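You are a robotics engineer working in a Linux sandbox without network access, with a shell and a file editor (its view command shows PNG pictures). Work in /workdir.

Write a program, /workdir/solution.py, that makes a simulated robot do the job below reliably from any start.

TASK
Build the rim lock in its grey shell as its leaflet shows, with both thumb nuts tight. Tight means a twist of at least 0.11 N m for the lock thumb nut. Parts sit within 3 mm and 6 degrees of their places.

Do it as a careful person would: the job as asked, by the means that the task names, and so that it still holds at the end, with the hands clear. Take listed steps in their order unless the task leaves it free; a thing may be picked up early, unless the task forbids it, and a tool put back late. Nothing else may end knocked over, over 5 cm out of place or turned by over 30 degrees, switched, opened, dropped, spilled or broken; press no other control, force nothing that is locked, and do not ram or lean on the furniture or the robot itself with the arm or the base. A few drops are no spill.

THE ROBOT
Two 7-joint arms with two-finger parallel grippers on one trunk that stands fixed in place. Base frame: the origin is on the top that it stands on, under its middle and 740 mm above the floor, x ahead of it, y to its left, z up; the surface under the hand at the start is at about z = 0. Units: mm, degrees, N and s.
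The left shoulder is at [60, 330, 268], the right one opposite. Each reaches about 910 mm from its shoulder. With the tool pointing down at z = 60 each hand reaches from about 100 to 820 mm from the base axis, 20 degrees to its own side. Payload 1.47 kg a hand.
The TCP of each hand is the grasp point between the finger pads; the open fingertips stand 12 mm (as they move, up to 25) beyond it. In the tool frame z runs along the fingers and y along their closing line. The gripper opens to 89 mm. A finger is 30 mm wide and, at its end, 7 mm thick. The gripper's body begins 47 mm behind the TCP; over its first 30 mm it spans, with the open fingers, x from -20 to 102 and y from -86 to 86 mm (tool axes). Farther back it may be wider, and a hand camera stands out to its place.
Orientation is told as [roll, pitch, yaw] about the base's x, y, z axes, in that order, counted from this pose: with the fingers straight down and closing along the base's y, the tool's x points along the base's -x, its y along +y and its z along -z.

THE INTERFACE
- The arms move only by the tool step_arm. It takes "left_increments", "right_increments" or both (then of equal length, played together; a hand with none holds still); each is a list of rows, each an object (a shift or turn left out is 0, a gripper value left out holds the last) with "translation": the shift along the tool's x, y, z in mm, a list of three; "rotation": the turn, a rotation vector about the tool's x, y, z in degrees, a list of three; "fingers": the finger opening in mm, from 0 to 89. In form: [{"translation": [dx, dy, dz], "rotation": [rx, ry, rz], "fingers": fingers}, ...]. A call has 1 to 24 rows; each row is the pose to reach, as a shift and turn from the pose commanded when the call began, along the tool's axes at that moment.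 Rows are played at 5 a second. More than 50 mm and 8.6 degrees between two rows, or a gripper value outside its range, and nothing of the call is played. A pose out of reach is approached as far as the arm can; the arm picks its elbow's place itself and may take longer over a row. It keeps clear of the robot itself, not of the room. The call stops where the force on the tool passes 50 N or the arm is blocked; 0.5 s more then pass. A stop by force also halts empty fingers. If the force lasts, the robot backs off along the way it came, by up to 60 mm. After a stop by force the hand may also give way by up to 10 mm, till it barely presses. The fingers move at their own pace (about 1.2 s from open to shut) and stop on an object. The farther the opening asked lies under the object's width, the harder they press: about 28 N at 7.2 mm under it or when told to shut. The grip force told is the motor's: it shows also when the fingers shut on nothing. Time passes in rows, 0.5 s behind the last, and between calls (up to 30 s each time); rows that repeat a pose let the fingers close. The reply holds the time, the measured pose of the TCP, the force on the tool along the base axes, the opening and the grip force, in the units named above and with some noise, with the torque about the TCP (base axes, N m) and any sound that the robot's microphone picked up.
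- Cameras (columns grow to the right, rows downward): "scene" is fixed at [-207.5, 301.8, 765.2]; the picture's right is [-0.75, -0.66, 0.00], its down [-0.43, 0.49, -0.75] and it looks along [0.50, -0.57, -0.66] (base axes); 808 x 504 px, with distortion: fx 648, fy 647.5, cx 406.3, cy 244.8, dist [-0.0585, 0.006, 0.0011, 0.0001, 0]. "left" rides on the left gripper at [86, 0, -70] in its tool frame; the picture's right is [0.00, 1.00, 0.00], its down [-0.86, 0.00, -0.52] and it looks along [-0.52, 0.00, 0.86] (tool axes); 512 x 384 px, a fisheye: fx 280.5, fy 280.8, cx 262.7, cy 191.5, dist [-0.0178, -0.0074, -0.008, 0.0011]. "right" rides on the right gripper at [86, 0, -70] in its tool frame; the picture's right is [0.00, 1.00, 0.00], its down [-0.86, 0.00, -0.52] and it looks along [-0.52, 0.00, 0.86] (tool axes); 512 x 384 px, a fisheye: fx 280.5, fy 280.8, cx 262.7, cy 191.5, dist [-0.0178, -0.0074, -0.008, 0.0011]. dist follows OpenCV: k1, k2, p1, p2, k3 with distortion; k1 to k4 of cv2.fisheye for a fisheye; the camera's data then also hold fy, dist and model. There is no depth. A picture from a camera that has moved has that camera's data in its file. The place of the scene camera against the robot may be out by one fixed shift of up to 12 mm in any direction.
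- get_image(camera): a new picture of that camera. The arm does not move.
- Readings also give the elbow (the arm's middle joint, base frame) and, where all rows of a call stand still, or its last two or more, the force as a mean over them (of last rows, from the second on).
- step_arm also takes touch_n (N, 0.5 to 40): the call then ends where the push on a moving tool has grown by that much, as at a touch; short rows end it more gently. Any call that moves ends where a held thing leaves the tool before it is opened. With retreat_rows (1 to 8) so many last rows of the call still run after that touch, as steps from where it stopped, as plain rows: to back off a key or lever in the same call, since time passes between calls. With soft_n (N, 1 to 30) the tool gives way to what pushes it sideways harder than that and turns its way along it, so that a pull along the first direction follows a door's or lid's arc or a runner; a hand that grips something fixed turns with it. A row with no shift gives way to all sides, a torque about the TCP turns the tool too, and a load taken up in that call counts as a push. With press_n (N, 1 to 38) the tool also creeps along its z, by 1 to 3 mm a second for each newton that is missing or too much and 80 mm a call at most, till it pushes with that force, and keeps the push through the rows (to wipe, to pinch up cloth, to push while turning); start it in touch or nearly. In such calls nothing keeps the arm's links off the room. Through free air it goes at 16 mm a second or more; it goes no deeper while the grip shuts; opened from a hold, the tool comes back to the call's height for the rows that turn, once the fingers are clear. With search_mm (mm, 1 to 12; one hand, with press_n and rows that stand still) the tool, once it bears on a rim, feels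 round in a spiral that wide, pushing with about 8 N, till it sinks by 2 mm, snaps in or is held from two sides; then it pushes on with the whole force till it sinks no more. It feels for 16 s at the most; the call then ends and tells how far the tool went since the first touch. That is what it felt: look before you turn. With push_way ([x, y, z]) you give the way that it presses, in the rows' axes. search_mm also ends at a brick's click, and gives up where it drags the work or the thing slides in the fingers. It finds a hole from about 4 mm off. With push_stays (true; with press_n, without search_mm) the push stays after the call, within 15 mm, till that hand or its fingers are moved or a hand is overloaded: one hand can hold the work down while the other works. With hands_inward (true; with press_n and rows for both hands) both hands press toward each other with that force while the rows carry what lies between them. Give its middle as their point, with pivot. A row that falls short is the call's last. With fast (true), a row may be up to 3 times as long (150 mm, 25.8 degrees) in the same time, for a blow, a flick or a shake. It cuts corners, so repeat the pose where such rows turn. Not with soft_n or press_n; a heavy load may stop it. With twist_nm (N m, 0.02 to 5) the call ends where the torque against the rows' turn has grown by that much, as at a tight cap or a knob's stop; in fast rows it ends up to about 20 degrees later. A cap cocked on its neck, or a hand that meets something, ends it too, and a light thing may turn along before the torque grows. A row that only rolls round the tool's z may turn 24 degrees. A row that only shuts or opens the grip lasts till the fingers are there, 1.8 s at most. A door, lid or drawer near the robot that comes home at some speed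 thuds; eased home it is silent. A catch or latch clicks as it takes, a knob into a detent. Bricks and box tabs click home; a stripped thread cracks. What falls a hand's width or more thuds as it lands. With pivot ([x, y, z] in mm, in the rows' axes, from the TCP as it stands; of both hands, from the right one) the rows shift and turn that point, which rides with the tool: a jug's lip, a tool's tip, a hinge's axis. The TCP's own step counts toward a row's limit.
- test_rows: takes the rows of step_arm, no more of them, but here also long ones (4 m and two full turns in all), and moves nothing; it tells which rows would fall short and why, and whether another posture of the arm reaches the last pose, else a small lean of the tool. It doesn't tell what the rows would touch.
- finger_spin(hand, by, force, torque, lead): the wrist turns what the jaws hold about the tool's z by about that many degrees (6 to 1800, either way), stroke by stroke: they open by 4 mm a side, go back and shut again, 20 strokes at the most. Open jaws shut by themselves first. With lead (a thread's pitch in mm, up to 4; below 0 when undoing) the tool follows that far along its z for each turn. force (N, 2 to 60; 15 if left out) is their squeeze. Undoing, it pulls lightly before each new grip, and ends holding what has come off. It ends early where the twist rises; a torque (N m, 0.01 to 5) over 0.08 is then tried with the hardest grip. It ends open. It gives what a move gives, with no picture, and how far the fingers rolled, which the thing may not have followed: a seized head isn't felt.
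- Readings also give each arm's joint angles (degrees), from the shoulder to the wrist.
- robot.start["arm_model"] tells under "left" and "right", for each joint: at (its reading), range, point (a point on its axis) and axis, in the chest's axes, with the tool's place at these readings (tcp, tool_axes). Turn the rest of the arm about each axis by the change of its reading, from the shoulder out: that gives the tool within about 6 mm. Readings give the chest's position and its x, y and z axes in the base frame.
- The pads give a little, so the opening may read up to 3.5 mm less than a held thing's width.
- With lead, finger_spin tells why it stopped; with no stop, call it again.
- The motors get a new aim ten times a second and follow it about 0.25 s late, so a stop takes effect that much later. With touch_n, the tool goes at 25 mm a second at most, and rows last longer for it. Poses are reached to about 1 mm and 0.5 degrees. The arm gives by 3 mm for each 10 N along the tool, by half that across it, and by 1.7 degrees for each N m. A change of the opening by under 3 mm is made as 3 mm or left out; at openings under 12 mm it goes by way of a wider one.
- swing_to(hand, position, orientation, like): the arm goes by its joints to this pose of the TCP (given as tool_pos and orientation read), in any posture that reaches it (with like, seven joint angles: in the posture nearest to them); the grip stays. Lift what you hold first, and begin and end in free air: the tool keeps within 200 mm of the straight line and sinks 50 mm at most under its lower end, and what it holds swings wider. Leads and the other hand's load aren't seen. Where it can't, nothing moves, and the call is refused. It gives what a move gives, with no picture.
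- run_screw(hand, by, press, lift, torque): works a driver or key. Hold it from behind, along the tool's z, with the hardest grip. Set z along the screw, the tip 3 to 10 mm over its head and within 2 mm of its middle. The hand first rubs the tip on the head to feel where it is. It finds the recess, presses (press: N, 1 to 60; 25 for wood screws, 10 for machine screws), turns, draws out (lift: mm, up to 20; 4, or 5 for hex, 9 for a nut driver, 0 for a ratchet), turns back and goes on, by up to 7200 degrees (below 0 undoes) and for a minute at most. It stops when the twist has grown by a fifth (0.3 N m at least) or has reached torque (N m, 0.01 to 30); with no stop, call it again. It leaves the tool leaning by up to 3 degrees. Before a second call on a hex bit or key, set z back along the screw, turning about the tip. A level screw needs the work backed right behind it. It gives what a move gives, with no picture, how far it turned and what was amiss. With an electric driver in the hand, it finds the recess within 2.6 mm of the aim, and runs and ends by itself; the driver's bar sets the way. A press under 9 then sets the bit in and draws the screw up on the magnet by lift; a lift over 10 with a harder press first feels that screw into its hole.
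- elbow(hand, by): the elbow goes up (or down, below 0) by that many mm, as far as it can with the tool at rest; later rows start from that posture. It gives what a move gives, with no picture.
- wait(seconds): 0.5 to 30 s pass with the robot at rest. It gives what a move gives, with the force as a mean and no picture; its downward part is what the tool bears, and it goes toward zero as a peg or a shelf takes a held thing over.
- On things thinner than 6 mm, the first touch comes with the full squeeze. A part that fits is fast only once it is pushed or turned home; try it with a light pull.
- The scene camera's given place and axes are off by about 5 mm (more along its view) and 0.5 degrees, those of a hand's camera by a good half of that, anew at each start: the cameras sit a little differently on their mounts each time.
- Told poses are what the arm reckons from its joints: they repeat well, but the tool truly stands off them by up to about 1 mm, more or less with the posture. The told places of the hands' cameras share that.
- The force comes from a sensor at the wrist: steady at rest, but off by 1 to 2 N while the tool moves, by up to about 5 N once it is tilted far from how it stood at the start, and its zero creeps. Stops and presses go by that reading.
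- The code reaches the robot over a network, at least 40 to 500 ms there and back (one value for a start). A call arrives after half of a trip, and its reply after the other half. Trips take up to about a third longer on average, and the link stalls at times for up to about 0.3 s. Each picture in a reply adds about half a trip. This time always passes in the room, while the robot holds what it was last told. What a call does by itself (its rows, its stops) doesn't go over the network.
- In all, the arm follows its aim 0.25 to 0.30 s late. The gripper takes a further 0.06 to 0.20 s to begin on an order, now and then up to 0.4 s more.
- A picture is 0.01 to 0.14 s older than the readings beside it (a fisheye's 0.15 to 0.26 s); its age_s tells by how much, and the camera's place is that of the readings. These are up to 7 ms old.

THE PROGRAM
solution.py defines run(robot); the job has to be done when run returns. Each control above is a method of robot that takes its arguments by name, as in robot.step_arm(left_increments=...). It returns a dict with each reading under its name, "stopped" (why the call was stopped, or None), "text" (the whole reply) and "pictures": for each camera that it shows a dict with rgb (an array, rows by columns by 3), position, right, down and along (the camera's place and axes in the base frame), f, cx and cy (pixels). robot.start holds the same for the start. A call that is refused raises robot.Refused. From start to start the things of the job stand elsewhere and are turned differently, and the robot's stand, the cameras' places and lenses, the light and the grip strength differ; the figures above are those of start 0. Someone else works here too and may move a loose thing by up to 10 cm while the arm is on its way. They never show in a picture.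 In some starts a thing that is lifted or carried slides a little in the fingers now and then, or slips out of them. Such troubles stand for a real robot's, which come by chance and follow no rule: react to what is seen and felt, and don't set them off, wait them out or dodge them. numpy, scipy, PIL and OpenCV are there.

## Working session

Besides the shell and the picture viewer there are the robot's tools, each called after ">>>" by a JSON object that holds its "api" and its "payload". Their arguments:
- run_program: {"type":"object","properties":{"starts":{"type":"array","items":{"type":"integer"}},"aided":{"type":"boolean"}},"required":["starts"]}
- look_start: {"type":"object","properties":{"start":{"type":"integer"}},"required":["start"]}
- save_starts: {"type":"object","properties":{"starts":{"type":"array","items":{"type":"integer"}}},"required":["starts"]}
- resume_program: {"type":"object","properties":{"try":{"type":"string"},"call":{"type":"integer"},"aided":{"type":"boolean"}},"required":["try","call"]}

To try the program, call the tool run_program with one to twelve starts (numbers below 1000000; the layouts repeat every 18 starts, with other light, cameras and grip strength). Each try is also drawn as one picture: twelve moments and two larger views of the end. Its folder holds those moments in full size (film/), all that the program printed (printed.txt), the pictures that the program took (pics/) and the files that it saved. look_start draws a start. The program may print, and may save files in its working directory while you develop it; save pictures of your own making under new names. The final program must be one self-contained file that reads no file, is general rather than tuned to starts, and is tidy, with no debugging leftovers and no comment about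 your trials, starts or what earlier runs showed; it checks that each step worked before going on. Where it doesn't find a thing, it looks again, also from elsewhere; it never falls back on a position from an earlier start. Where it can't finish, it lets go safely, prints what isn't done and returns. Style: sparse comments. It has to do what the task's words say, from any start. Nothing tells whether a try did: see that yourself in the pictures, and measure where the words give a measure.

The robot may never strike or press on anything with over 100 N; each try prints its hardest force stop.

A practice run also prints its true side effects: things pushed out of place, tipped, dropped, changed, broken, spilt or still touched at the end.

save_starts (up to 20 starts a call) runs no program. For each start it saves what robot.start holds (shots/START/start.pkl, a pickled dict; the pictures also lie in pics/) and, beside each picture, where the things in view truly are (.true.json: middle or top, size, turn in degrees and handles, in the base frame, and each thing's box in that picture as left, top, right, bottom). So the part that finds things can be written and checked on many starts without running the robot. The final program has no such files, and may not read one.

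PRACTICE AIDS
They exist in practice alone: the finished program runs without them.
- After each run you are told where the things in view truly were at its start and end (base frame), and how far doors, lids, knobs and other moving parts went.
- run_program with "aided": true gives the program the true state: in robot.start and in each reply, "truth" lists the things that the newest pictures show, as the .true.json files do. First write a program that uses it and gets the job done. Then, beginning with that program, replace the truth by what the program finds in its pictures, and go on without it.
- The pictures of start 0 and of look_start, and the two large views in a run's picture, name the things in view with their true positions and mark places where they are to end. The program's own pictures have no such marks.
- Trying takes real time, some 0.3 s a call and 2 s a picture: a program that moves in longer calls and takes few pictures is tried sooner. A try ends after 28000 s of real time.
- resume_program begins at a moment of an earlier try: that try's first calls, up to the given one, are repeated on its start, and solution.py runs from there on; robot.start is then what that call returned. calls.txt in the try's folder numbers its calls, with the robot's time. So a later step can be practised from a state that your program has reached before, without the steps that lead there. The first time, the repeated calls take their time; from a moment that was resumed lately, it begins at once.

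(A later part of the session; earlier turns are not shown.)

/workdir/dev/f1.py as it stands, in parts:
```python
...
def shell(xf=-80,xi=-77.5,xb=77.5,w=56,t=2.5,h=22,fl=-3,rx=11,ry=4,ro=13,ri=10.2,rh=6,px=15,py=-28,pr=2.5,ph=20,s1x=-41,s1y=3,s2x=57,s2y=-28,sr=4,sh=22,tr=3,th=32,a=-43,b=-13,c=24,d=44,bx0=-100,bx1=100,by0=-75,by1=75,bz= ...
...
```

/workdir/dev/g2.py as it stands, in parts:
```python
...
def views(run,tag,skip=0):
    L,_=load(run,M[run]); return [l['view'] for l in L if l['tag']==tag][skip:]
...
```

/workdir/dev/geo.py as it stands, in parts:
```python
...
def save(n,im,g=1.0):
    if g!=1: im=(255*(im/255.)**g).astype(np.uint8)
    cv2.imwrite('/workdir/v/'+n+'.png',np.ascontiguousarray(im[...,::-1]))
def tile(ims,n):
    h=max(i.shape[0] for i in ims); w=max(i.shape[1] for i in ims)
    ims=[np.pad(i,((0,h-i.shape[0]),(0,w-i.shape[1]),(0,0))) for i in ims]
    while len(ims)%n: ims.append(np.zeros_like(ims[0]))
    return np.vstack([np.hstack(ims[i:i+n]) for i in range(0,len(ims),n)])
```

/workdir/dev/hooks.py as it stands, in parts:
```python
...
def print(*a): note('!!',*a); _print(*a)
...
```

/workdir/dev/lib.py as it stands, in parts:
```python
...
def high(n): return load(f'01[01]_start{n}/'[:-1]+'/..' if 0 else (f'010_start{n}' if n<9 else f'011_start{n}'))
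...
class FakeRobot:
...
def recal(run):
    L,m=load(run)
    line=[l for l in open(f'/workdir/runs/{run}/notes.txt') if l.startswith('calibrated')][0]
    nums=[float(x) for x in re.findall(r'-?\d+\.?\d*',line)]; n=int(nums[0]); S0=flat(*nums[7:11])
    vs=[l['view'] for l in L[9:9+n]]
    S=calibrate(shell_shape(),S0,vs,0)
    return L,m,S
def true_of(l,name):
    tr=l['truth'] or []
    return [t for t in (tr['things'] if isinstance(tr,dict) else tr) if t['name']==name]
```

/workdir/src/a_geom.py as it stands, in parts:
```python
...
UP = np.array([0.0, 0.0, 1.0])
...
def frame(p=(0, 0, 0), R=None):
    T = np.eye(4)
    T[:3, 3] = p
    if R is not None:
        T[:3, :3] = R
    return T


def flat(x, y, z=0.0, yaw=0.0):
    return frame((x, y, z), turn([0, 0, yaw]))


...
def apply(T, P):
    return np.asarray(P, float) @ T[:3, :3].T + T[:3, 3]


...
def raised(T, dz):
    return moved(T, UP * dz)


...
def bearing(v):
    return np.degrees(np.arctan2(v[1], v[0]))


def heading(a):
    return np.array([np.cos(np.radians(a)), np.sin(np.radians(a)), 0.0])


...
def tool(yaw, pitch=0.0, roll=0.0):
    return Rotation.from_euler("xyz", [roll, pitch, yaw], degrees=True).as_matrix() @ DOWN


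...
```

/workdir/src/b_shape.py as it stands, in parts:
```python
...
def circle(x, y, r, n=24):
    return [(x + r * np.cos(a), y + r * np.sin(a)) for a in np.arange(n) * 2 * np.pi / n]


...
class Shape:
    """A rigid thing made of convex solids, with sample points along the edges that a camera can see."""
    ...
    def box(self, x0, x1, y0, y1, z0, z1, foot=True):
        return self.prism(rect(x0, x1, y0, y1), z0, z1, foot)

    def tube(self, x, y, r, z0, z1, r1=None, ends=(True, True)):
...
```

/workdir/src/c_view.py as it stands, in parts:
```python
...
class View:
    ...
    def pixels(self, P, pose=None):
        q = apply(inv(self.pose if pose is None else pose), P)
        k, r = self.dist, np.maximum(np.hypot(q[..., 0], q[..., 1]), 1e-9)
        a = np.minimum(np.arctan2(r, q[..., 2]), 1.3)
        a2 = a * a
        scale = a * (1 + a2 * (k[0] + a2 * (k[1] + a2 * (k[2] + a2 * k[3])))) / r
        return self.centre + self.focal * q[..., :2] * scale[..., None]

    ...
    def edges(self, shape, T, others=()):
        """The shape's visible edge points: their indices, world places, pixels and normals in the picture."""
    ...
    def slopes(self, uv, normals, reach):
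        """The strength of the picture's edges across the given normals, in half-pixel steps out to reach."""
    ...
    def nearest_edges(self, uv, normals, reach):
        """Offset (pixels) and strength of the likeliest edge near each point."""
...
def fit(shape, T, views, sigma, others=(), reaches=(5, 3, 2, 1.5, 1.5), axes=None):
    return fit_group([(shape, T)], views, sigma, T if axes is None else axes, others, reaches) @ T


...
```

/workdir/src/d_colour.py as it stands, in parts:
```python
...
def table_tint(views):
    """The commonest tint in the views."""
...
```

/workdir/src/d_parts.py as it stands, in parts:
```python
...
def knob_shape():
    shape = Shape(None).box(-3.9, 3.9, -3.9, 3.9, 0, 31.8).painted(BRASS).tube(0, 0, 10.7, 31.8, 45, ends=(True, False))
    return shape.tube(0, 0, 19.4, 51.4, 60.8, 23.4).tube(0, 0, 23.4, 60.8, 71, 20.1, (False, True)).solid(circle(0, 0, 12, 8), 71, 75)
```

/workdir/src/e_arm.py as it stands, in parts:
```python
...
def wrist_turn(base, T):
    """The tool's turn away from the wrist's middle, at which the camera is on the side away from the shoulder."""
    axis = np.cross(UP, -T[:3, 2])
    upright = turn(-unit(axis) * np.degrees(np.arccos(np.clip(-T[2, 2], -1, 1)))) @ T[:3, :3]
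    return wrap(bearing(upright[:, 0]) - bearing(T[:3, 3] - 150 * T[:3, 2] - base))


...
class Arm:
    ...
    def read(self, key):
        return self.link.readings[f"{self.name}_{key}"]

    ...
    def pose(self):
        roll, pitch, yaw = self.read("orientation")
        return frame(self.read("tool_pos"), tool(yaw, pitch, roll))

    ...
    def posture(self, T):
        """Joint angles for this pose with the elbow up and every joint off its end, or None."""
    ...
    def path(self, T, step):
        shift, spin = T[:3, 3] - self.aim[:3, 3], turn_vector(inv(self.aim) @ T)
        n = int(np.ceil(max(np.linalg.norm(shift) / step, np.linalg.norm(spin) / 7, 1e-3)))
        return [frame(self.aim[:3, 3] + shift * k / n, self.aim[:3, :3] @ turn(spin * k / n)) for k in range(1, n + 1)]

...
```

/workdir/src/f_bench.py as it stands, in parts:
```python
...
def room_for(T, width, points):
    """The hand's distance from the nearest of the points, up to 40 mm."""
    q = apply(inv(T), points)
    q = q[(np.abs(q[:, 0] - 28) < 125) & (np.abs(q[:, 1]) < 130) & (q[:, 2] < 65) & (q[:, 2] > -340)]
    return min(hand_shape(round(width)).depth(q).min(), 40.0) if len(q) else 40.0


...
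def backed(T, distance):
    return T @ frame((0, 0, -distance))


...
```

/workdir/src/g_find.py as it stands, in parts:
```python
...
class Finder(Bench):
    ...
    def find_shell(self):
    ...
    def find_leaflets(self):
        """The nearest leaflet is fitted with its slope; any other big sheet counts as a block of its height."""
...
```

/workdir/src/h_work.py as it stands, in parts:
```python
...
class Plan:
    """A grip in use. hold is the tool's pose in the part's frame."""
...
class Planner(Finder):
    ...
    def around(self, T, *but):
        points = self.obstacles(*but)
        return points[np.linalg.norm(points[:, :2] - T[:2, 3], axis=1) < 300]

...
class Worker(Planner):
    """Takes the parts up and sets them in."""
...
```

```bash
cd /workdir; cat > dev/u8.py <<'E'
import sys; sys.path.insert(0,'/workdir/dev')
from lib import *
note=lambda *a:0
for n in (7,6,0):
    L,m=high(n); w=Worker(FakeRobot(n)); w.views=[l['view'] for l in L if l['hand']=='right']; w.tint=table_tint(w.views)
    w.find_shell(); w.find_leaflets(); print(n,w.arm.base)
    pts=w.around(w.shell.pose)
    for p in w.parts[:7]:
        g=p.grips[0]
        for e in g.turns:
            pl=Plan(g,e,0,0); T=w.shell.pose@p.seat@pl.hold
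            print(p.name,e,T[:3,3].round(),round(np.linalg.norm(T[:2,3]-w.arm.base[:2])),round(wrist_turn(w.arm.base,T)),w.arm.posture(T),w.arm.posture(backed(T,45)) is not None,round(room_for(raised(T,p.drop),g.width+2*g.spare,pts),1))
        p.pose=w.shell.pose@p.seat; pts=w.around(w.shell.pose)
print(w.arm.limits)
E
python dev/u8.py
```

```text
7 [  60.  -330.1    0. ]
dead bolt 0 [ 271. -284.   56.] 216 -12 None True 9.7
dead bolt 180 [ 271. -284.   56.] 216 168 None False 9.7
brass lever 0 [ 271. -341.   50.] 211 95 None True 0.6
brass lever 180 [ 271. -341.   50.] 211 -85 None True 0.6
black lever 0 [ 272. -341.   53.] 212 93 None True 0.6
black lever 180 [ 272. -341.   53.] 212 -87 None True 0.6
copper lever 0 [ 271. -341.   56.] 211 94 None True 0.6
copper lever 180 [ 271. -341.   56.] 211 -86 None True 0.6
latch bolt 0 [ 333. -309.   49.] 273 86 [  4.46 -15.62   0.   168.37  -0.    27.25 -85.67] True -0.4
latch bolt 180 [ 333. -309.   49.] 273 -94 [  4.47 -15.61   0.   168.36  -0.    27.25  94.34] True -0.4
latch spring 0 [ 333. -404.   51.] 283 105 [ -15.23  -14.31    0.    166.52   -0.     27.78 -105.35] True -0.9
latch spring 180 [ 333. -404.   51.] 283 -75 [-15.21 -14.3    0.   166.51  -0.    27.78  74.66] True -0.9
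follower 0 [ 301. -361.   60.] 243 7 [ -7.2  -26.2    0.   173.73  -0.    32.46  -7.33] True 1.4
follower 180 [ 301. -361.   60.] 243 -173 None False 1.4
6 [  59.87 -330.02    0.  ]
dead bolt 0 [ 321. -288.   56.] 264 -10 [  9.23 -19.6    0.   169.91   0.01  29.7    9.61] True 9.7
dead bolt 180 [ 321. -288.   56.] 264 170 None False 9.7
brass lever 0 [ 320. -344.   50.] 260 95 [ -3.15 -19.09   0.   170.88   0.01  28.21 -94.66] True 0.6
brass lever 180 [ 320. -344.   50.] 260 -85 [ -3.12 -19.08   0.   170.87   0.01  28.21  85.36] True 0.6
black lever 0 [ 320. -344.   53.] 261 93 [ -3.14 -19.73   0.   170.64   0.01  29.09 -92.9 ] True 0.6
black lever 180 [ 320. -344.   53.] 261 -87 [ -3.11 -19.73   0.   170.64   0.01  29.09  87.13] True 0.6
copper lever 0 [ 320. -344.   56.] 261 94 [ -3.14 -20.61   0.   170.6    0.01  30.02 -93.64] True 0.6
copper lever 180 [ 320. -344.   56.] 261 -86 [ -3.12 -20.61   0.   170.59   0.01  30.02  86.38] True 0.6
latch bolt 0 [ 382. -313.   49.] 322 87 [  3.01  -6.13   0.   158.99   0.01  27.15 -86.62] True -0.4
latch bolt 180 [ 382. -313.   49.] 322 -93 [  3.03  -6.13   0.   158.98   0.01  27.15  93.41] True -0.4
latch spring 0 [ 381. -409.   51.] 331 103 [ -13.75   -5.21    0.    157.29    0.01   27.92 -103.37] True -0.9
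latch spring 180 [ 381. -409.   51.] 331 -77 [-13.73  -5.21   0.   157.29   0.01  27.92  76.65] True -0.9
follower 0 [ 350. -365.   60.] 292 6 [ -6.79 -14.47   0.   164.52   0.01  29.95  -6.41] True 1.4
follower 180 [ 350. -365.   60.] 292 -174 None False 1.4
0 [  60.2 -329.9    0. ]
dead bolt 0 [ 327. -187.   56.] 303 -28 [ 28.26 -11.32   0.   162.59  -0.01  28.73  28.21] True 9.7
dead bolt 180 [ 327. -187.   56.] 303 152 [  28.26  -11.31    0.    162.58   -0.01   28.73 -151.79] True 9.7
brass lever 0 [ 326. -243.   50.] 280 74 [ 18.06 -14.69   0.   167.16  -0.01  27.54 -73.89] True 0.6
brass lever 180 [ 326. -243.   50.] 280 -106 [ 18.06 -14.69   0.   167.16  -0.01  27.54 106.12] True 0.6
black lever 0 [ 327. -243.   53.] 280 72 [ 18.01 -15.3    0.   166.93  -0.01  28.37 -72.18] True 0.6
black lever 180 [ 327. -243.   53.] 280 -108 [ 18.02 -15.3    0.   166.93  -0.01  28.37 107.83] True 0.6
copper lever 0 [ 326. -243.   56.] 280 73 [ 18.03 -16.1    0.   166.89  -0.01  29.21 -72.9 ] True 0.6
copper lever 180 [ 326. -243.   56.] 280 -107 [ 18.04 -16.1    0.   166.89  -0.01  29.21 107.11] True 0.6
latch bolt 0 [ 388. -212.   49.] 348 70 [ 19.86  -1.65   0.   153.84  -0.01  27.81 -70.2 ] True -0.4
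latch bolt 180 [ 388. -212.   49.] 348 -110 [ 19.86  -1.65   0.   153.84  -0.01  27.81 109.81] True -0.4
latch spring 0 [ 388. -307.   51.] 329 86 [  3.99  -5.56   0.   157.68  -0.01  27.89 -86.07] True -0.9
latch spring 180 [ 388. -307.   51.] 329 -94 [  3.99  -5.57   0.   157.68  -0.01  27.89  93.93] True -0.9
follower 0 [ 356. -263.   60.] 304 -13 [ 12.68 -12.07   0.   162.28  -0.01  29.79  12.62] True 1.4
follower 180 [ 356. -263.   60.] 304 167 None False 1.4
[[-175.  175.]
 [-116.  118.]
 [-175.  175.]
 [  -3.  181.]
 [-175.  175.]
 [ -95.  178.]
 [-175.  175.]]
```

```bash
cd /workdir; cat > dev/u8.py <<'E'
import sys; sys.path.insert(0,'/workdir/dev')
from lib import *
w=Worker(FakeRobot(7)); a=w.arm; a.limits[3,1]=200
for r in (190,200,205,211,220,230):
    print(r,[None if (q:=a.posture(frame(a.base+heading(0)*r+UP*z,tool(180+90)))) is None else q[[1,3,5]].round(1).tolist() for z in (27,50,60,75,100,130)])
E
python dev/u8.py; grep -v "^    shell\|in hand 0.*False\|changed by" runs/018_start7/notes.txt | cut -c1-200 | head -40
```

```text
190 [[-31.6, 185.0, 26.7], [-41.6, 184.3, 37.4], [-45.3, 183.7, 41.6], [-49.9, 182.6, 47.3], [-55.7, 180.1, 55.6], [-59.9, 176.4, 63.5]]
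200 [[-27.9, 183.0, 25.0], [-37.3, 182.3, 35.0], [-40.8, 181.8, 39.0], [-45.4, 180.8, 44.6], [-51.2, 178.5, 52.7], [-55.8, 175.0, 60.8]]
205 [[-26.3, 182.0, 24.3], [-35.4, 181.4, 34.0], [-38.8, 180.9, 37.9], [-43.3, 179.9, 43.4], [-49.1, 177.7, 51.5], [-53.9, 174.3, 59.6]]
211 [[-24.4, 180.8, 23.6], [-33.1, 180.2, 32.9], [-36.5, 179.7, 36.7], [-40.9, 178.8, 42.1], [-46.8, 176.7, 50.1], [-51.6, 173.4, 58.2]]
220 [[-21.8, 179.0, 22.8], [-30.1, 178.5, 31.6], [-33.3, 178.0, 35.2], [-37.6, 177.2, 40.4], [-43.4, 175.1, 48.2], [-48.4, 172.0, 56.4]]
230 [[-19.1, 177.1, 22.1], [-27.0, 176.6, 30.4], [-30.0, 176.2, 33.8], [-34.2, 175.4, 38.8], [-39.9, 173.4, 46.5], [-45.0, 170.4, 54.5]]
floor -0.66 (-0.94 -0.37 1.99 -0.12 0.35 -0.00)
calibrated 10 (-0.94 -0.67 2.55 -0.13 0.35 -0.01) (299.49 -350.08 22.04) -89.96 (0.75 7914)
spotted () missing
== dead bolt 93.40 19
  recognise ((1.56 339.59 -95.17 -0.00) (0.35 281.03 -124.68 0.43))
  plan (180 0) cost 15.01 opening 49.00 seat False
  pick 1.70 [#21 true [340.0, -95.0, 9.0] yaw 116.0 tilt 0 | est [339.5 -95.    8.2] 115.7]
  width 30.80
!! the dead bolt is not between the fingers; trying again
  recognise ((1.47 337.91 -176.52 0.38) (0.33 281.13 -124.36 0.48))
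  recognise ((1.53 337.88 -176.37 0.48) (0.29 280.90 -127.98 0.22))
  plan (270 0) cost 16.14 opening 37.80 seat False
  pick 1.45 [#26 true [338.0, -176.0, 9.0] yaw 109.0 tilt 0 | est [ 337.8 -176.2    8.7] 109.3]
  floor True -0.69
  width 28.10
  gripped (0.04 -0.27 -0.00 0.00 0.00 0.34) 0.67 [#27 d [0.5 0.4 0.8] dyaw -1 tilt 0/0.0]
  put down (155.97 39.85) 0.06
  recognise ((1.66 156.34 40.40 -0.06) (0.34 288.51 136.94 0.06))
  plan (270 0) cost 15.00 opening 37.80 seat False
  pick 1.58 [#31 true [156.0, 41.0, 9.0] yaw 80.0 tilt 0 | est [156.4  40.5   8.2] 80.1]
  floor True -0.02
  width 28.10
  gripped (-0.12 0.11 -0.00 0.00 0.00 -0.21) 0.55 [#32 d [0.3 0.6 0.8] dyaw 0 tilt 0/0.0]
  put down (155.97 39.85) 0.32
  recognise ((1.67 155.80 40.58 0.34) (0.34 288.34 137.82 0.06))
  plan (270 0) cost 15.00 opening 37.80 seat False
  pick 1.56 [#36 true [156.0, 41.0, 9.0] yaw 80.0 tilt 0 | est [155.8  40.7   8.6] 80.0]
  floor True -0.41
  width 28.10
  gripped (0.03 0.29 0.00 0.00 0.00 0.06) 0.55 [#37 d [-0.2  0.5  0.8] dyaw -0 tilt 0/0.0]
  put down (155.97 39.85) 0.06
  recognise ((1.67 156.19 40.47 0.37) (0.35 288.33 137.35 0.07))
  plan (270 0) cost 15.00 opening 37.80 seat False
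  pick 1.57 [#41 true [156.0, 41.0, 9.0] yaw 80.0 tilt 0 | est [156.2  40.6   8.6] 80.1]
  floor True -0.42
  width 28.10
  gripped (-0.28 0.30 -0.00 0.00 0.00 -0.01) 0.56 [#42 d [-0.5  0.3  0.7] dyaw -0 tilt 0/0.0]
  put down (155.97 39.85) 0.32
  recognise ((1.68 155.60 40.21 0.49) (0.33 287.75 137.30 0.06))
  plan (270 0) cost 15.00 opening 37.80 seat False
```

```bash
cd /workdir; cat dev/u6.py; for r in 017_start0 017_start3 018_start1 018_start2 018_start4 018_start5; do echo $r; sed -n '/== knob/,$p' runs/$r/notes.txt | grep -v "^    shell\|changed by" | cut -c1-170; done
```

```text
import sys; sys.path.insert(0,'/workdir/dev')
from lib import *
sh=knob_shape(); ims=[]
for run in ('018_start1','018_start4'):
    L,m,S=recal(run)
    idx=[i for i,l in enumerate(L) if l['tag']=='knob'][:6]
    for i in idx:
        t=true_of(L[i],'door knob')[0]; v=L[i]['view']
        T=flat(t['centre'][0],t['centre'][1],t['centre'][2]-37.5,t['yaw'])
        T=fit(sh,T,[v],(2,2,0.3,0,0,0))
        c=v.pixels(apply(T,(0,0,18))); r=int(26*280/np.linalg.norm(v.eye-T[:3,3]))
        im=draw(v,[],z=1,crop=False) if 0 else None
        z=400/(2*r); x0,y0=int(c[0]-r),int(c[1]-r)
        im=cv2.resize((255*(v.rgb[y0:y0+2*r,x0:x0+2*r]/255.)**.7).astype(np.uint8),None,fx=z,fy=z,interpolation=cv2.INTER_CUBIC)
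        for u,w in (v.edges(sh,T)[2]-(x0,y0)+0.5)*z-0.5: cv2.circle(im,(int(u),int(w)),1,(255,0,255),-1)
        if i!=idx[1]: ims.append(im)
        print(run,i,t['yaw'],round(bearing(v.eye-T[:3,3])-t['yaw'])%90)
save('a',tile(ims,5))
017_start0
== knob 1619.70 166
  recognise ((1.59 178.30 -285.20 0.50) (0.16 288.13 -344.87 0.16))
  plan (285 -22) cost 5.50 opening 56.80 seat True
  pick 1.55 [#168 true [178.0, -286.0, 38.0] yaw -8.0 tilt 0 | est [ 178.3 -285.2   38. ] 9.4]
  width 46.30
  gripped (0.61 -0.27 0.00 0.00 0.00 -3.82) 0.66 [#169 d [-0.1 -0.3  0.2] dyaw -6 tilt 0/0.0]
    in hand 0 0.65 0.69 (0.36 0.04 -0.52 0.06 0.26 -0.02) False [#170 d [-0.3 -0.4 -0. ] dyaw -6 tilt 0/0.4]
    in hand 0 0.67 0.72 (0.17 -0.01 -0.26 0.08 0.36 -0.04) False [#171 d [ 0.4  0.1 -0.1] dyaw -5 tilt 0/0.4]
    in hand 0 0.66 0.70 (0.19 -0.00 -0.23 0.10 0.42 -0.04) False [#172 d [-0.2 -0.3  0.1] dyaw -6 tilt 0/0.4]
  down (0 0 0) -0.51 (-0.13 0.16) (1.20 0.50 -1.10)
  check (0.13 0.46 -0.18 0.63 0.11 -0.00) 1.60 (0.71 255) [#174 true [355.0, -262.0, 64.0] yaw -6.0 tilt 0 | est [ 354.4 -261.9   64. ] -0.7]
017_start3
== knob 1121.60 123
  recognise ((1.64 459.95 -384.87 0.60) (0.09 427.61 -299.74 0.10))
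  plan (210 0) cost 0.13 opening 56.80 seat True
  pick 1.73 [#125 true [460.0, -385.0, 38.0] yaw -147.0 tilt 0 | est [ 460.  -384.9   38.1] 28.4]
  width 46.40
  gripped (0.36 0.16 0.00 0.00 0.00 3.99) 0.61 [#126 d [ 0.1 -0.3 -0.1] dyaw -179 tilt 0/0.0]
    in hand 0 0.70 0.73 (0.25 0.17 -0.18 -0.19 0.53 0.02) False [#127 d [ 0.4 -0.4 -1.2] dyaw -179 tilt 0/0.2]
    in hand 0 0.71 0.74 (0.12 0.12 -0.11 -0.13 0.35 0.02) False [#128 d [ 0.1 -0.6 -0.7] dyaw -179 tilt 0/0.2]
    in hand 0 0.71 0.76 (0.14 0.12 -0.12 -0.14 0.36 0.02) False [#129 d [ 0.4 -0.2 -1.2] dyaw -180 tilt 0/0.2]
  down (0 0 0) -0.37 (-0.01 0.14) (0.30 -0.10 0.00)
  check (0.37 0.07 -0.23 0.01 -0.43 -0.01) 1.68 (0.79 258) [#131 true [354.0, -262.0, 64.0] yaw -91.0 tilt 0 | est [ 354.5 -261.9   64.1] 88.4]
018_start1
== knob 1207.80 119
  recognise ((1.57 196.73 -140.01 0.39) (0.11 302.24 -192.09 -0.25))
  plan (285 0) cost 0.02 opening 56.80 seat True
  pick 1.66 [#121 true [197.0, -139.0, 38.0] yaw -85.0 tilt 0 | est [ 196.7 -140.    37.9] 28.0]
  width 46.40
  gripped (-0.27 -0.26 0.00 0.00 0.00 -6.92) 0.66 [#122 d [0.6 0.7 0. ] dyaw -104 tilt 0/0.0]
    in hand 0 0.73 0.75 (0.06 -0.05 0.05 -0.08 0.38 0.01) False [#123 d [0.1 0.2 0.1] dyaw -104 tilt 1/0.4]
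    in hand 0 0.70 0.73 (0.07 -0.05 0.07 -0.01 0.39 0.02) False [#124 d [-0.   0.4 -0.7] dyaw -104 tilt 1/0.4]
  down (0 0 0) 13.42 (0.60 0.14) (0.40 0.20 0.10)
  down (0 0 0) 13.32 (0.36 -0.06) (0.10 0.10 0.20)
    in hand 0 0.58 0.63 (0.14 -0.04 0.09 -0.08 0.89 -0.00) False [#125 d [ 0.3  0.  -0.2] dyaw -104 tilt 1/0.4]
  down (0 0 7) -0.28 (0.15 0.09) (0.80 0.80 0.00)
  check (-0.58 0.04 -0.45 0.58 0.33 -0.01) 1.64 (0.76 264) [#127 true [353.0, -262.0, 64.0] yaw -98.0 tilt 0 | est [ 352.3 -262.6   63.7] -0.8]
018_start2
== knob 1241.20 127
  recognise ((1.52 459.19 -395.62 0.36) (0.09 544.90 -462.58 -0.18))
  plan (195 0) cost 0.04 opening 56.80 seat True
  pick 1.72 [#129 true [460.0, -396.0, 38.0] yaw 126.0 tilt 0 | est [ 459.2 -395.6   37.9] 49.6]
  width 46.50
  gripped (0.05 -0.37 -0.00 0.00 0.00 -6.06) 0.62 [#130 d [0.9 0.6 0.1] dyaw 84 tilt 0/0.0]
    in hand 0 0.71 0.75 (0.12 -0.04 -0.00 -0.35 0.36 0.00) False [#131 d [ 0.3  1.  -0.5] dyaw 84 tilt 1/0.4]
    in hand 0 0.66 0.70 (0.12 -0.02 0.01 -0.30 0.31 0.00) False [#132 d [0.4 0.6 0.2] dyaw 84 tilt 1/0.2]
  down (0 0 0) -0.62 (-0.04 -0.30) (0.50 -0.50 -0.20)
  check (0.19 0.13 -0.57 0.10 -0.31 -0.00) 1.64 (0.76 263) [#134 true [354.0, -262.0, 64.0] yaw 173.0 tilt 0 | est [ 353.3 -262.6   63.8] 88.8]
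018_start4
== knob 1061.10 116
  recognise ((1.38 162.72 -205.82 0.36) (0.03 172.94 -292.87 -0.40))
  plan (285 -12) cost 3.00 opening 56.80 seat True
  pick 1.55 [#118 true [163.0, -206.0, 38.0] yaw -74.0 tilt 0 | est [ 162.7 -205.8   37.9] 36.8]
  width 46.40
  gripped (0.24 -0.34 -0.00 -0.00 -0.00 -2.16) 0.57 [#119 d [ 0.7 -0.3  0.2] dyaw -109 tilt 1/0.0]
    in hand 0 0.63 0.68 (-0.23 -0.09 0.20 -0.27 0.31 0.07) False [#120 d [ 0.   0.3 -0.4] dyaw -108 tilt 1/0.5]
    in hand 0 0.61 0.69 (-0.24 -0.13 0.23 -0.35 0.34 0.07) False [#121 d [ 0.4 -0.2 -0.3] dyaw -108 tilt 1/0.1]
    in hand 0 0.61 0.68 (-0.20 -0.13 0.20 -0.31 0.42 0.06) False [#122 d [0.4 0.2 0. ] dyaw -108 tilt 1/0.1]
  down (0 0 0) 13.89 (-2.74 0.06) (0.20 -0.40 0.60)
  down (0 0 0) 13.79 (-2.44 0.14) (-0.30 -0.20 0.60)
    in hand 0 0.55 0.62 (-0.33 -0.09 0.13 -0.39 0.09 0.09) False [#123 d [-0.   0.   0.2] dyaw -109 tilt 1/0.2]
  down (0 0 7) 12.79 (-2.95 0.33) (0.30 -0.40 -1.20)
  down (0 0 7) -0.11 (0.28 0.36) (0.30 -0.80 0.60)
  check (0.54 0.41 -0.19 0.80 -0.33 0.01) 1.56 (0.68 260) [#125 true [354.0, -262.0, 64.0] yaw -103.0 tilt 0 | est [ 354.1 -262.4   63.6] -1.7]
018_start5
== knob 1146.50 117
  recognise ((1.68 355.11 -181.95 0.37) (0.16 451.31 -55.63 -0.05))
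  plan (255 0) cost 0.10 opening 56.80 seat True
  pick 1.61 [#119 true [355.0, -182.0, 38.0] yaw 29.0 tilt 0 | est [ 355.1 -182.    37.9] 31.3]
  width 45.10
  gripped (0.13 -0.01 -0.00 0.00 0.00 0.23) 0.61 [#120 d [ 0.1 -0.2  0.1] dyaw -1 tilt 0/0.0]
    in hand 0 0.65 0.68 (0.17 0.06 0.01 0.06 0.53 0.01) False [#121 d [-0.5  0.5 -0.6] dyaw -1 tilt 0/0.4]
    in hand 0 0.67 0.69 (0.12 0.10 0.04 0.04 0.45 0.00) False [#122 d [-0.3  0.6 -0.8] dyaw -1 tilt 0/0.4]
    in hand 0 0.64 0.67 (0.14 0.08 0.02 0.03 0.46 0.00) False [#123 d [-0.7 -0.2 -0.3] dyaw -1 tilt 0/0.5]
  down (0 0 0) 0.00 (0.11 -0.07) (-0.30 0.10 0.70)
  check (-0.13 0.09 -0.35 0.36 -0.11 -0.00) 1.57 (0.72 271) [#125 true [362.0, 54.0, 64.0] yaw 87.0 tilt 0 | est [362.6  53.8  63.6] 88.2]
```

View /workdir/v/a.png

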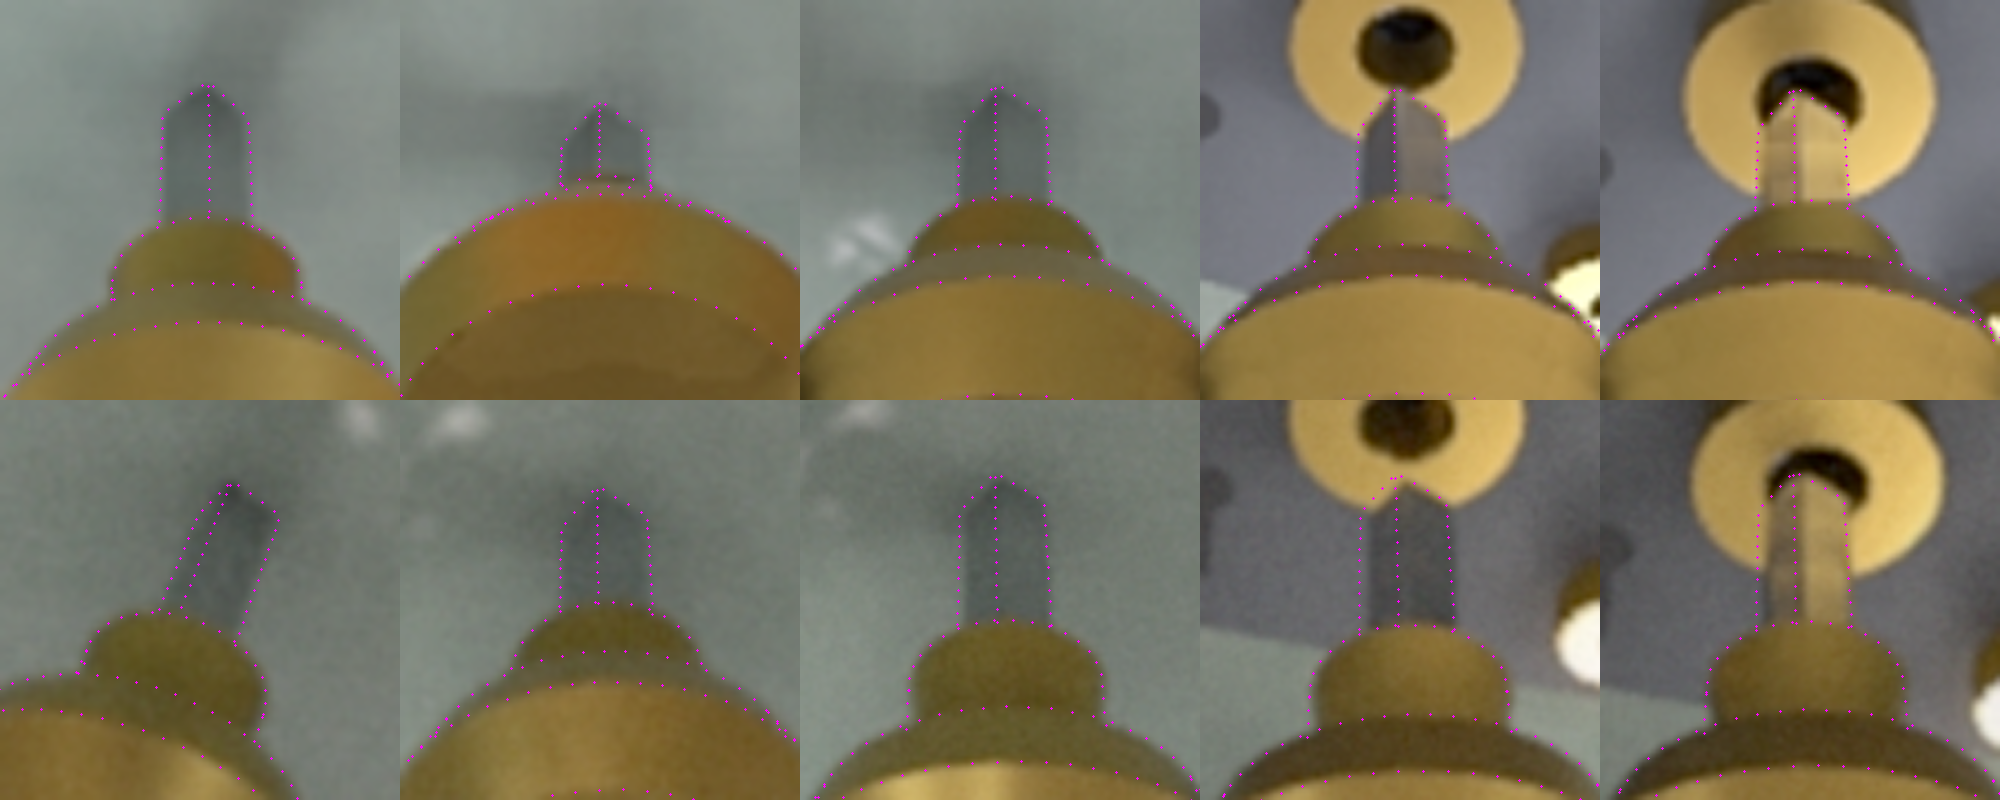

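```bash
cd /workdir; cat > dev/u6.py <<'E'
import sys; sys.path.insert(0,'/workdir/dev')
from lib import *
sh=knob_shape(); sp=Shape(None,1.0).box(-3.9,3.9,-3.9,3.9,0,31.8)
head=Shape().tube(0,0,11.7,31,45).tube(0,0,24,51,71)
def score(T,v):
    _,P,uv,n=v.edges(sp,T,[(head,T)])
    off,st=v.nearest_edges(uv,n,2)
    return np.mean(np.sqrt(st.clip(0,30)/30)*np.exp(-0.5*(off/0.6)**2))
for run in ('017_start0','017_start3','018_start1','018_start2','018_start4','018_start5'):
    L,m,S=recal(run)
    idx=[i for i,l in enumerate(L) if l['tag']=='knob'][:7]; out=[]; tot=0
    for i in idx:
        t=true_of(L[i],'door knob')[0]; v=L[i]['view']
        T=flat(t['centre'][0],t['centre'][1],t['centre'][2]-37.5,t['yaw']+15)
        T=fit(sh,T,[v],(2,2,0.3,0.3,0.3,0))@flat(0,0,0,-15)
        A=np.arange(-44,46,2); sc=[]
        for a in A:
            P=fit(sp,T@flat(0,0,0,a),[v],(0.5,0.5,0.1,0,0,0),[(head,T)],(2,1.5))
            sc.append(score(P,v))
        sc=np.array(sc); out.append(f'{A[sc.argmax()]}({sc.max():.2f}/{np.median(sc):.2f})')
        if L[i]['w']<50 and t['centre'][2]>60: tot=tot+sc
    print(run,*out,'sum',A[np.argmax(tot)])
E
time python dev/u6.py
```

```text
017_start0 14(0.63/0.39) 18(0.39/0.35) 2(0.64/0.39) -2(0.54/0.35) -2(0.60/0.37) 6(0.60/0.38) -2(0.62/0.37) sum -2
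017_start3 -8(0.77/0.54) 2(0.41/0.32) -2(0.66/0.45) -2(0.52/0.38) 6(0.68/0.45) -2(0.69/0.43) -2(0.71/0.39) sum -2
018_start1 -16(0.54/0.46) 22(0.51/0.46) 6(0.52/0.35) -4(0.51/0.34) 2(0.74/0.42) -4(0.69/0.44) -38(0.33/0.24) sum 0Traceback (most recent call last):
  File "/workdir/dev/u6.py", line 19, in <module>
    sc.append(score(P,v))
              ~~~~~^^^^^
  File "/workdir/dev/u6.py", line 7, in score
    off,st=v.nearest_edges(uv,n,2)
           ~~~~~~~~~~~~~~~^^^^^^^^
  File "/workdir/src/c_view.py", line 114, in nearest_edges
    steps, s = self.slopes(uv, normals, reach)
               ~~~~~~~~~~~^^^^^^^^^^^^^^^^^^^^
  File "/workdir/src/c_view.py", line 108, in slopes
    profile = self.sample(grid).mean(2)
              ~~~~~~~~~~~^^^^^^
  File "/workdir/src/c_view.py", line 80, in sample
    grid = uv.reshape(len(uv), -1, 2).astype(np.float32)
           ~~~~~~~~~~^^^^^^^^^^^^^^^^
ValueError: cannot reshape array of size 0 into shape (0,newaxis,2)

real	0m13.010s
user	0m12.813s
sys	0m1.258s
```

```bash
cd /workdir; python - <<'E'
s=open('dev/u6.py').read()
s=s.replace("    off,st=","    if not len(P): return 0\n    off,st=").replace("if L[i]['w']<50 and t['centre'][2]>60: tot=tot+sc","if L[i]['w']<50: tot=tot+sc")
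s=s.replace("A[np.argmax(tot)])","A[np.argmax(tot)],A[ndimage.gaussian_filter1d(tot,1.5,mode='wrap').argmax()])")
open('dev/u6.py','w').write(s)
E
time python dev/u6.py
```

```text
017_start0 14(0.63/0.39) 18(0.39/0.35) 2(0.64/0.39) -2(0.54/0.35) -2(0.60/0.37) 6(0.60/0.38) -2(0.62/0.37) sum -2 -2
017_start3 -8(0.77/0.54) 2(0.41/0.32) -2(0.66/0.45) -2(0.52/0.38) 6(0.68/0.45) -2(0.69/0.43) -2(0.71/0.39) sum -2 -2
018_start1 -16(0.54/0.46) 22(0.51/0.46) 6(0.52/0.35) -4(0.51/0.34) 2(0.74/0.42) -4(0.69/0.44) -38(0.33/0.24) sum -2 0
018_start2 -6(0.64/0.56) 16(0.29/0.25) 4(0.55/0.36) 0(0.57/0.35) 0(0.69/0.41) 0(0.71/0.41) 14(0.73/0.30) sum 0 0
018_start4 4(0.48/0.32) -10(0.42/0.36) 12(0.38/0.33) 12(0.45/0.35) 6(0.55/0.42) -2(0.65/0.39) -2(0.63/0.38) sum -2 -2
018_start5 2(0.76/0.30) -4(0.71/0.39) -2(0.55/0.36) 2(0.45/0.34) -16(0.57/0.32) 18(0.57/0.41) -8(0.54/0.43) sum -18 -6
real	0m18.521s
user	0m18.624s
sys	0m1.366s
```

```bash
cd /workdir; cat > dev/u5.py <<'E'
import sys; sys.path.insert(0,'/workdir/dev')
from lib import *
sh=knob_shape(); ims=[]
for run in ('018_start5','018_start2'):
    L,m,S=recal(run)
    idx=[i for i,l in enumerate(L) if l['tag']=='knob'][:7]
    for i in idx[2:]:
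        t=true_of(L[i],'door knob')[0]; v=L[i]['view']
        T=flat(t['centre'][0],t['centre'][1],t['centre'][2]-37.5,t['yaw'])
        T=fit(sh,T,[v],(2,2,0.3,0,0,0))
        c=v.pixels(apply(T,(0,0,18))); r=int(22*280/np.linalg.norm(v.eye-T[:3,3]))
        z=300/(2*r); x0,y0=int(c[0]-r),int(c[1]-r)
        im=cv2.resize((255*(v.rgb[y0:y0+2*r,x0:x0+2*r]/255.)**.7).astype(np.uint8),None,fx=z,fy=z,interpolation=cv2.INTER_CUBIC)
        for u,w in (v.edges(sh,T)[2]-(x0,y0)+0.5)*z-0.5: cv2.circle(im,(int(u),int(w)),1,(255,0,255),-1)
        ims.append(im)
        print(run,i,t['yaw'],round(bearing(v.eye-T[:3,3])-t['yaw'])%90)
save('a',tile(ims,5))
E
python dev/u5.py
```

```text
018_start5 119 29.0 77
018_start5 120 29.0 76
018_start5 121 87.0 77
018_start5 122 87.0 76
018_start5 123 87.0 77
018_start2 129 126.0 28
018_start2 130 126.0 27
018_start2 131 173.0 27
018_start2 132 173.0 27
018_start2 133 173.0 19
```

View /workdir/v/a.png

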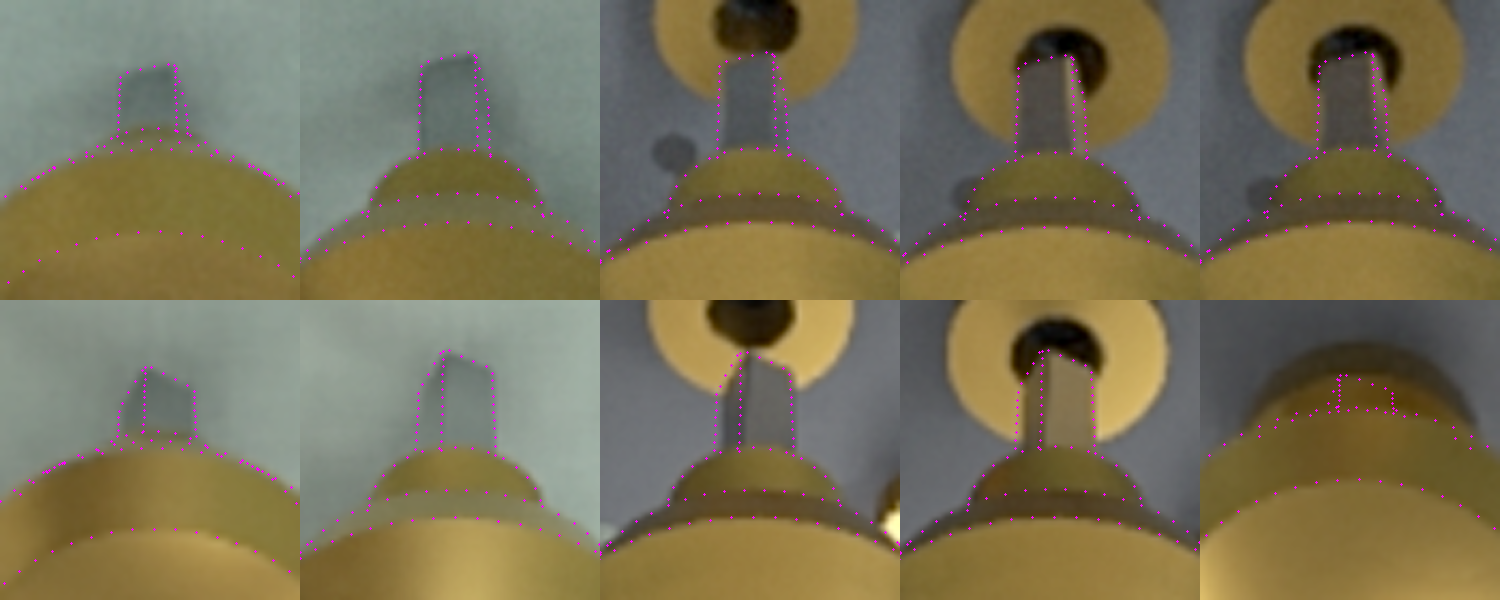

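```bash
cd /workdir; cat > dev/u6.py <<'E'
import sys; sys.path.insert(0,'/workdir/dev')
from lib import *
sh=knob_shape(); sp=Shape(None,0.7).box(-3.9,3.9,-3.9,3.9,0,31.8)
head=Shape().tube(0,0,11.7,31,45).tube(0,0,24,51,71)
def scan(T,views,cap,pw,wt):
    shifts=np.mgrid[-2:2.1:0.5,-2:2.1:0.5].reshape(2,-1); out=[]
    for a in range(-44,46,2):
        _,P,uv,n=views[0].edges(sp,T@flat(0,0,0,a),[(head,T)])
        s=np.mean([v.slopes(uv,n,3)[1].clip(0,cap)**pw for v in views],0)
        s=s-s.mean(1,keepdims=True)*wt[1]
        w=1+wt[0]*(apply(inv(T),P)[:,2]<0.1)
        out.append((w@np.take_along_axis(s,np.round(n@shifts*2+6).astype(int),1)).max()/w.sum())
    return np.array(out)
D=[]
for run in ('017_start0','017_start3','018_start1','018_start2','018_start4','018_start5'):
    L,m,S=recal(run)
    idx=[i for i,l in enumerate(L) if l['tag']=='knob' and l['w']<50 and true_of(l,'door knob')[0]['centre'][2]!=64][:4]
    idx=[i for i in idx if true_of(L[i],'door knob')[0]['centre'][2]<45 or true_of(L[i],'door knob')[0]['centre'][2]>85]
    t=true_of(L[idx[0]],'door knob')[0]; v=L[idx[0]]['view']
    T=flat(t['centre'][0],t['centre'][1],t['centre'][2]-37.5,t['yaw']+15)
    T=fit(sh,T,[v],(2,2,0.3,0.3,0.3,0))@flat(0,0,0,-15)
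    D.append((T,[L[i]['view'] for i in idx]))
print([len(d[1]) for d in D])
for cap,pw,wt in [(30,.5,(0,0)),(30,.5,(2,0)),(30,.5,(2,1)),(30,.5,(0,1)),(15,1,(2,1)),(60,.5,(2,1)),(30,1,(2,1)),(30,.5,(4,1))]:
    r=[]
    for T,vs in D:
        s=ndimage.gaussian_filter1d(scan(T,vs,cap,pw,wt),1,mode='wrap'); k=s.argmax(); far=np.abs((np.arange(45)-k+22)%45-22)>4
        r.append(f'{k*2-44}({(s.max()-s[far].max())/(s.max()-s.min()):.2f})')
    print(cap,pw,wt,*r)
E
time python dev/u6.py
```

```text
[4, 4, 3, 3, 4, 4]
30 0.5 (0, 0) -2(0.40) -6(0.32) -2(0.29) 0(0.35) -4(0.33) -16(0.08)
30 0.5 (2, 0) -2(0.34) -4(0.32) -2(0.24) 0(0.30) -4(0.25) -2(0.02)
30 0.5 (2, 1) -2(0.43) -6(0.31) -2(0.24) 0(0.22) -4(0.25) -20(0.16)
30 0.5 (0, 1) -2(0.52) -6(0.43) -4(0.29) -2(0.37) -4(0.33) -20(0.21)
15 1 (2, 1) -2(0.50) -6(0.38) -4(0.21) -2(0.29) -2(0.16) -20(0.25)
60 0.5 (2, 1) -2(0.33) -4(0.29) -2(0.26) 0(0.26) -2(0.29) -20(0.08)
30 1 (2, 1) -2(0.38) -4(0.36) -2(0.27) 0(0.25) -4(0.30) -18(0.06)
30 0.5 (4, 1) -2(0.37) -4(0.35) -2(0.21) 0(0.21) -4(0.21) -18(0.11)
real	0m16.762s
user	0m16.:00s
sys	0m1.259s
```

```bash
cd /workdir; cat > dev/u6.py <<'E'
import sys; sys.path.insert(0,'/workdir/dev')
from lib import *
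sh=knob_shape(); sp=Shape(None,0.7).box(-3.9,3.9,-3.9,3.9,0,31.8)
head=Shape().tube(0,0,11.7,31,45).tube(0,0,24,51,71)
def scan(T,v,cap,pw,wt,r=1.5):
    shifts=np.mgrid[-r:r+.1:0.5,-r:r+.1:0.5].reshape(2,-1); out=[]
    for a in range(-44,46,2):
        _,P,uv,n=v.edges(sp,T@flat(0,0,0,a),[(head,T)])
        if not len(P): out.append(0); continue
        s=v.slopes(uv,n,3)[1].clip(0,cap)**pw
        s=s-s.mean(1,keepdims=True)*wt[1]
        w=1+wt[0]*(apply(inv(T),P)[:,2]<0.1)
        out.append((w@np.take_along_axis(s,np.round(n@shifts*2+6).astype(int),1)).max()/(w.sum()+10))
    return np.array(out)
D=[]
for run in ('017_start0','017_start3','018_start1','018_start2','018_start4','018_start5'):
    L,m,S=recal(run)
    idx=[i for i,l in enumerate(L) if l['tag']=='knob'][:7]
    idx=[i for i in idx if true_of(L[i],'door knob')[0]['centre'][2]<45 or true_of(L[i],'door knob')[0]['centre'][2]>85]
    d=[]
    for i in idx:
        t=true_of(L[i],'door knob')[0]; v=L[i]['view']
        T=flat(t['centre'][0],t['centre'][1],t['centre'][2]-37.5,t['yaw']+15)
        d.append((fit(sh,T,[v],(2,2,0.3,0.3,0.3,0))@flat(0,0,0,-15),v))
    D.append(d)
def best(s): return ndimage.gaussian_filter1d(s,1.5,mode='wrap').argmax()*2-44
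for cap,pw,wt in [(30,.5,(0,0)),(30,.5,(2,0)),(30,.5,(5,0)),(30,.5,(2,1)),(30,.5,(5,1)),(60,1,(5,0)),(60,.5,(50,0))]:
    r=[]
    for d in D:
        s=[scan(T,v,cap,pw,wt) for T,v in d]
        r.append(f'{best(sum(s[:2]))},{best(sum(s[:3]))},{best(sum(s[3:]))},{best(sum(s))}')
    print(cap,pw,wt,*r,sep='  |  ')
E
time python dev/u6.py
```

```text
30  |  0.5  |  (0, 0)  |  18,2,-2,-2  |  -6,-4,-4,-4  |  -2,0,-2,-2  |  -6,0,0,0  |  10,10,-2,0  |  -6,-4,-4,-4
30  |  0.5  |  (2, 0)  |  18,2,-2,-2  |  -6,-4,-4,-4  |  0,0,-2,-2  |  -2,0,0,0  |  10,8,-2,0  |  -6,-6,-4,-4
30  |  0.5  |  (5, 0)  |  18,2,-2,-2  |  -4,-2,-2,-2  |  0,2,-2,0  |  0,2,0,0  |  8,6,-2,-2  |  -6,-6,-2,-4
30  |  0.5  |  (2, 1)  |  18,2,-2,-2  |  -6,-4,-4,-4  |  0,0,-2,-2  |  -4,-2,-2,-2  |  8,6,-2,-2  |  -6,-4,12,-4
30  |  0.5  |  (5, 1)  |  18,2,-2,-2  |  -4,-4,-4,-4  |  2,2,-2,0  |  -2,0,-2,0  |  8,4,-2,-2  |  -6,-6,0,-4
60  |  1  |  (5, 0)  |  18,2,-2,-2  |  -6,-4,-2,-2  |  2,2,0,0  |  2,2,0,0  |  6,4,-4,-2  |  -6,-4,-2,-4
60  |  0.5  |  (50, 0)  |  18,2,-4,-2  |  -2,-2,-2,-2  |  4,4,0,0  |  4,2,0,0  |  4,0,-4,-2  |  -6,-6,-2,-4
real	0m25.031s
user	0m25.187s
sys	0m1.318s
```

```bash
cd /workdir; sed -n 75,135p runs/018_start1/calls.txt | cut -c1-150; cat runs/018_start1/printed.txt | tail -30 | cut -c1-300; for r in 6 8 9; do echo; echo $r; grep -v "^    shell\|in hand 0.*False\|changed by" runs/018_start$r/notes.txt | grep "==\|!!\|STOP\|put down" | cut -c1-170; done
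```

```text
75 140.4 s swing_to
76 141.6 s wait
77 141.8 s get_image
78 143.8 s step_arm
79 145.6 s step_arm
80 148.8 s step_arm
81 149.9 s step_arm
82 151.1 s step_arm
83 152.2 s step_arm
84 154.2 s step_arm
85 155.4 s wait
86 155.6 s get_image
87 156.7 s step_arm
88 158.0 s step_arm
89 161.4 s swing_to
90 162.4 s step_arm
91 163.6 s wait
92 163.8 s get_image
93 164.9 s step_arm
94 166.1 s wait
95 166.3 s get_image
96 167.7 s step_arm
97 168.8 s step_arm
98 169.9 s step_arm
99 173.6 s step_arm
100 175.3 s step_arm
101 177.1 s step_arm
102 179.4 s step_arm
103 181.7 s swing_to
104 183.0 s wait
105 183.2 s get_image
106 187.9 s swing_to
107 189.1 s wait
108 189.3 s get_image
109 191.9 s swing_to
110 193.1 s wait
111 193.3 s get_image
112 198.8 s swing_to
113 200.0 s wait
114 200.2 s get_image
115 205.7 s swing_to
116 206.9 s wait
117 207.1 s get_image
118 209.1 s step_arm
119 211.4 s step_arm
120 213.2 s step_arm
121 214.5 s step_arm
122 215.7 s step_arm
123 216.8 s step_arm
124 218.0 s step_arm
125 220.2 s step_arm
126 221.4 s wait
127 221.6 s get_image
128 222.7 s step_arm
129 223.8 s step_arm
130 226.2 s swing_to
131 227.3 s step_arm
132 228.6 s wait
133 228.8 s get_image
134 230.0 s step_arm
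135 231.2 s wait

6
== dead bolt 86.50 19
  put down (155.86 39.95) 0.66
!! no clear way; trying again
  put down (155.89 39.90) 0.46
== brass lever 302.70 41
== black lever 362.80 49
  SWING STOP stopped (right hand): the held thing left the tool; the commanded pose is now the measured one (322.00 -341.60 92.20) 13.40 ()
!! stopped on the way; trying again
!! there is no place from which to see it; trying again
!! there is no place from which to see it; trying again
!! there is no place from which to see it; trying again
!! there is no place from which to see it; trying again
!! there is no place from which to see it; trying again
!! there is no place from which to see it; trying again
!! there is no place from which to see it; trying again
!! Not done: the black lever is not in its place.

8
== dead bolt 86.90 20
== brass lever 174.90 28
== black lever 228.70 36
== copper lever 284.80 44
== latch bolt 339.40 52
== latch spring 404.80 61
  put down (138.00 40.00) 0.01
  STOP None 30.77 0.10 (141.60 55.10 48.50) 19.60 ()
  STOP None 72.98 0.10 (141.60 55.00 48.30) 88.90 ()
!! stopped on the way; trying again
  STOP None 48.00 0.00 (141.60 55.00 48.30) 88.90 ()
  STOP None 73.08 0.00 (141.60 55.00 48.30) 88.90 ()
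!! stopped on the way; trying again
  STOP None 48.00 0.00 (141.60 55.00 48.30) 88.90 ()
  STOP None 73.08 0.00 (141.60 55.00 48.30) 88.90 ()
!! stopped on the way; trying again
  STOP None 48.00 0.00 (141.60 55.00 48.30) 88.90 ()
  STOP None 73.08 0.00 (141.60 55.00 48.30) 88.90 ()
!! stopped on the way; trying again
  STOP None 48.00 0.00 (141.60 55.00 48.30) 88.90 ()
  STOP None 73.08 0.00 (141.60 55.00 48.30) 88.90 ()
!! stopped on the way; trying again
  STOP None 48.00 0.00 (141.60 55.00 48.30) 88.90 ()
  STOP None 73.08 0.00 (141.60 55.00 48.30) 88.90 ()
!! stopped on the way; trying again
  STOP None 48.00 0.00 (141.60 55.00 48.30) 88.90 ()
  STOP None 73.08 0.00 (141.60 55.00 48.30) 88.90 ()
!! stopped on the way; trying again
!! Not done: the latch spring is not in its place.

9
== dead bolt 88.60 20
!! the dead bolt is not between the fingers; trying again
  put down (101.89 129.90) 0.24
!! no clear way; trying again
  put down (101.89 129.90) 0.18
!! no clear way; trying again
  put down (101.89 129.90) 0.48
!! no clear way; trying again
  put down (101.89 129.90) -0.02
!! Not done: the dead bolt is not in its place.
```

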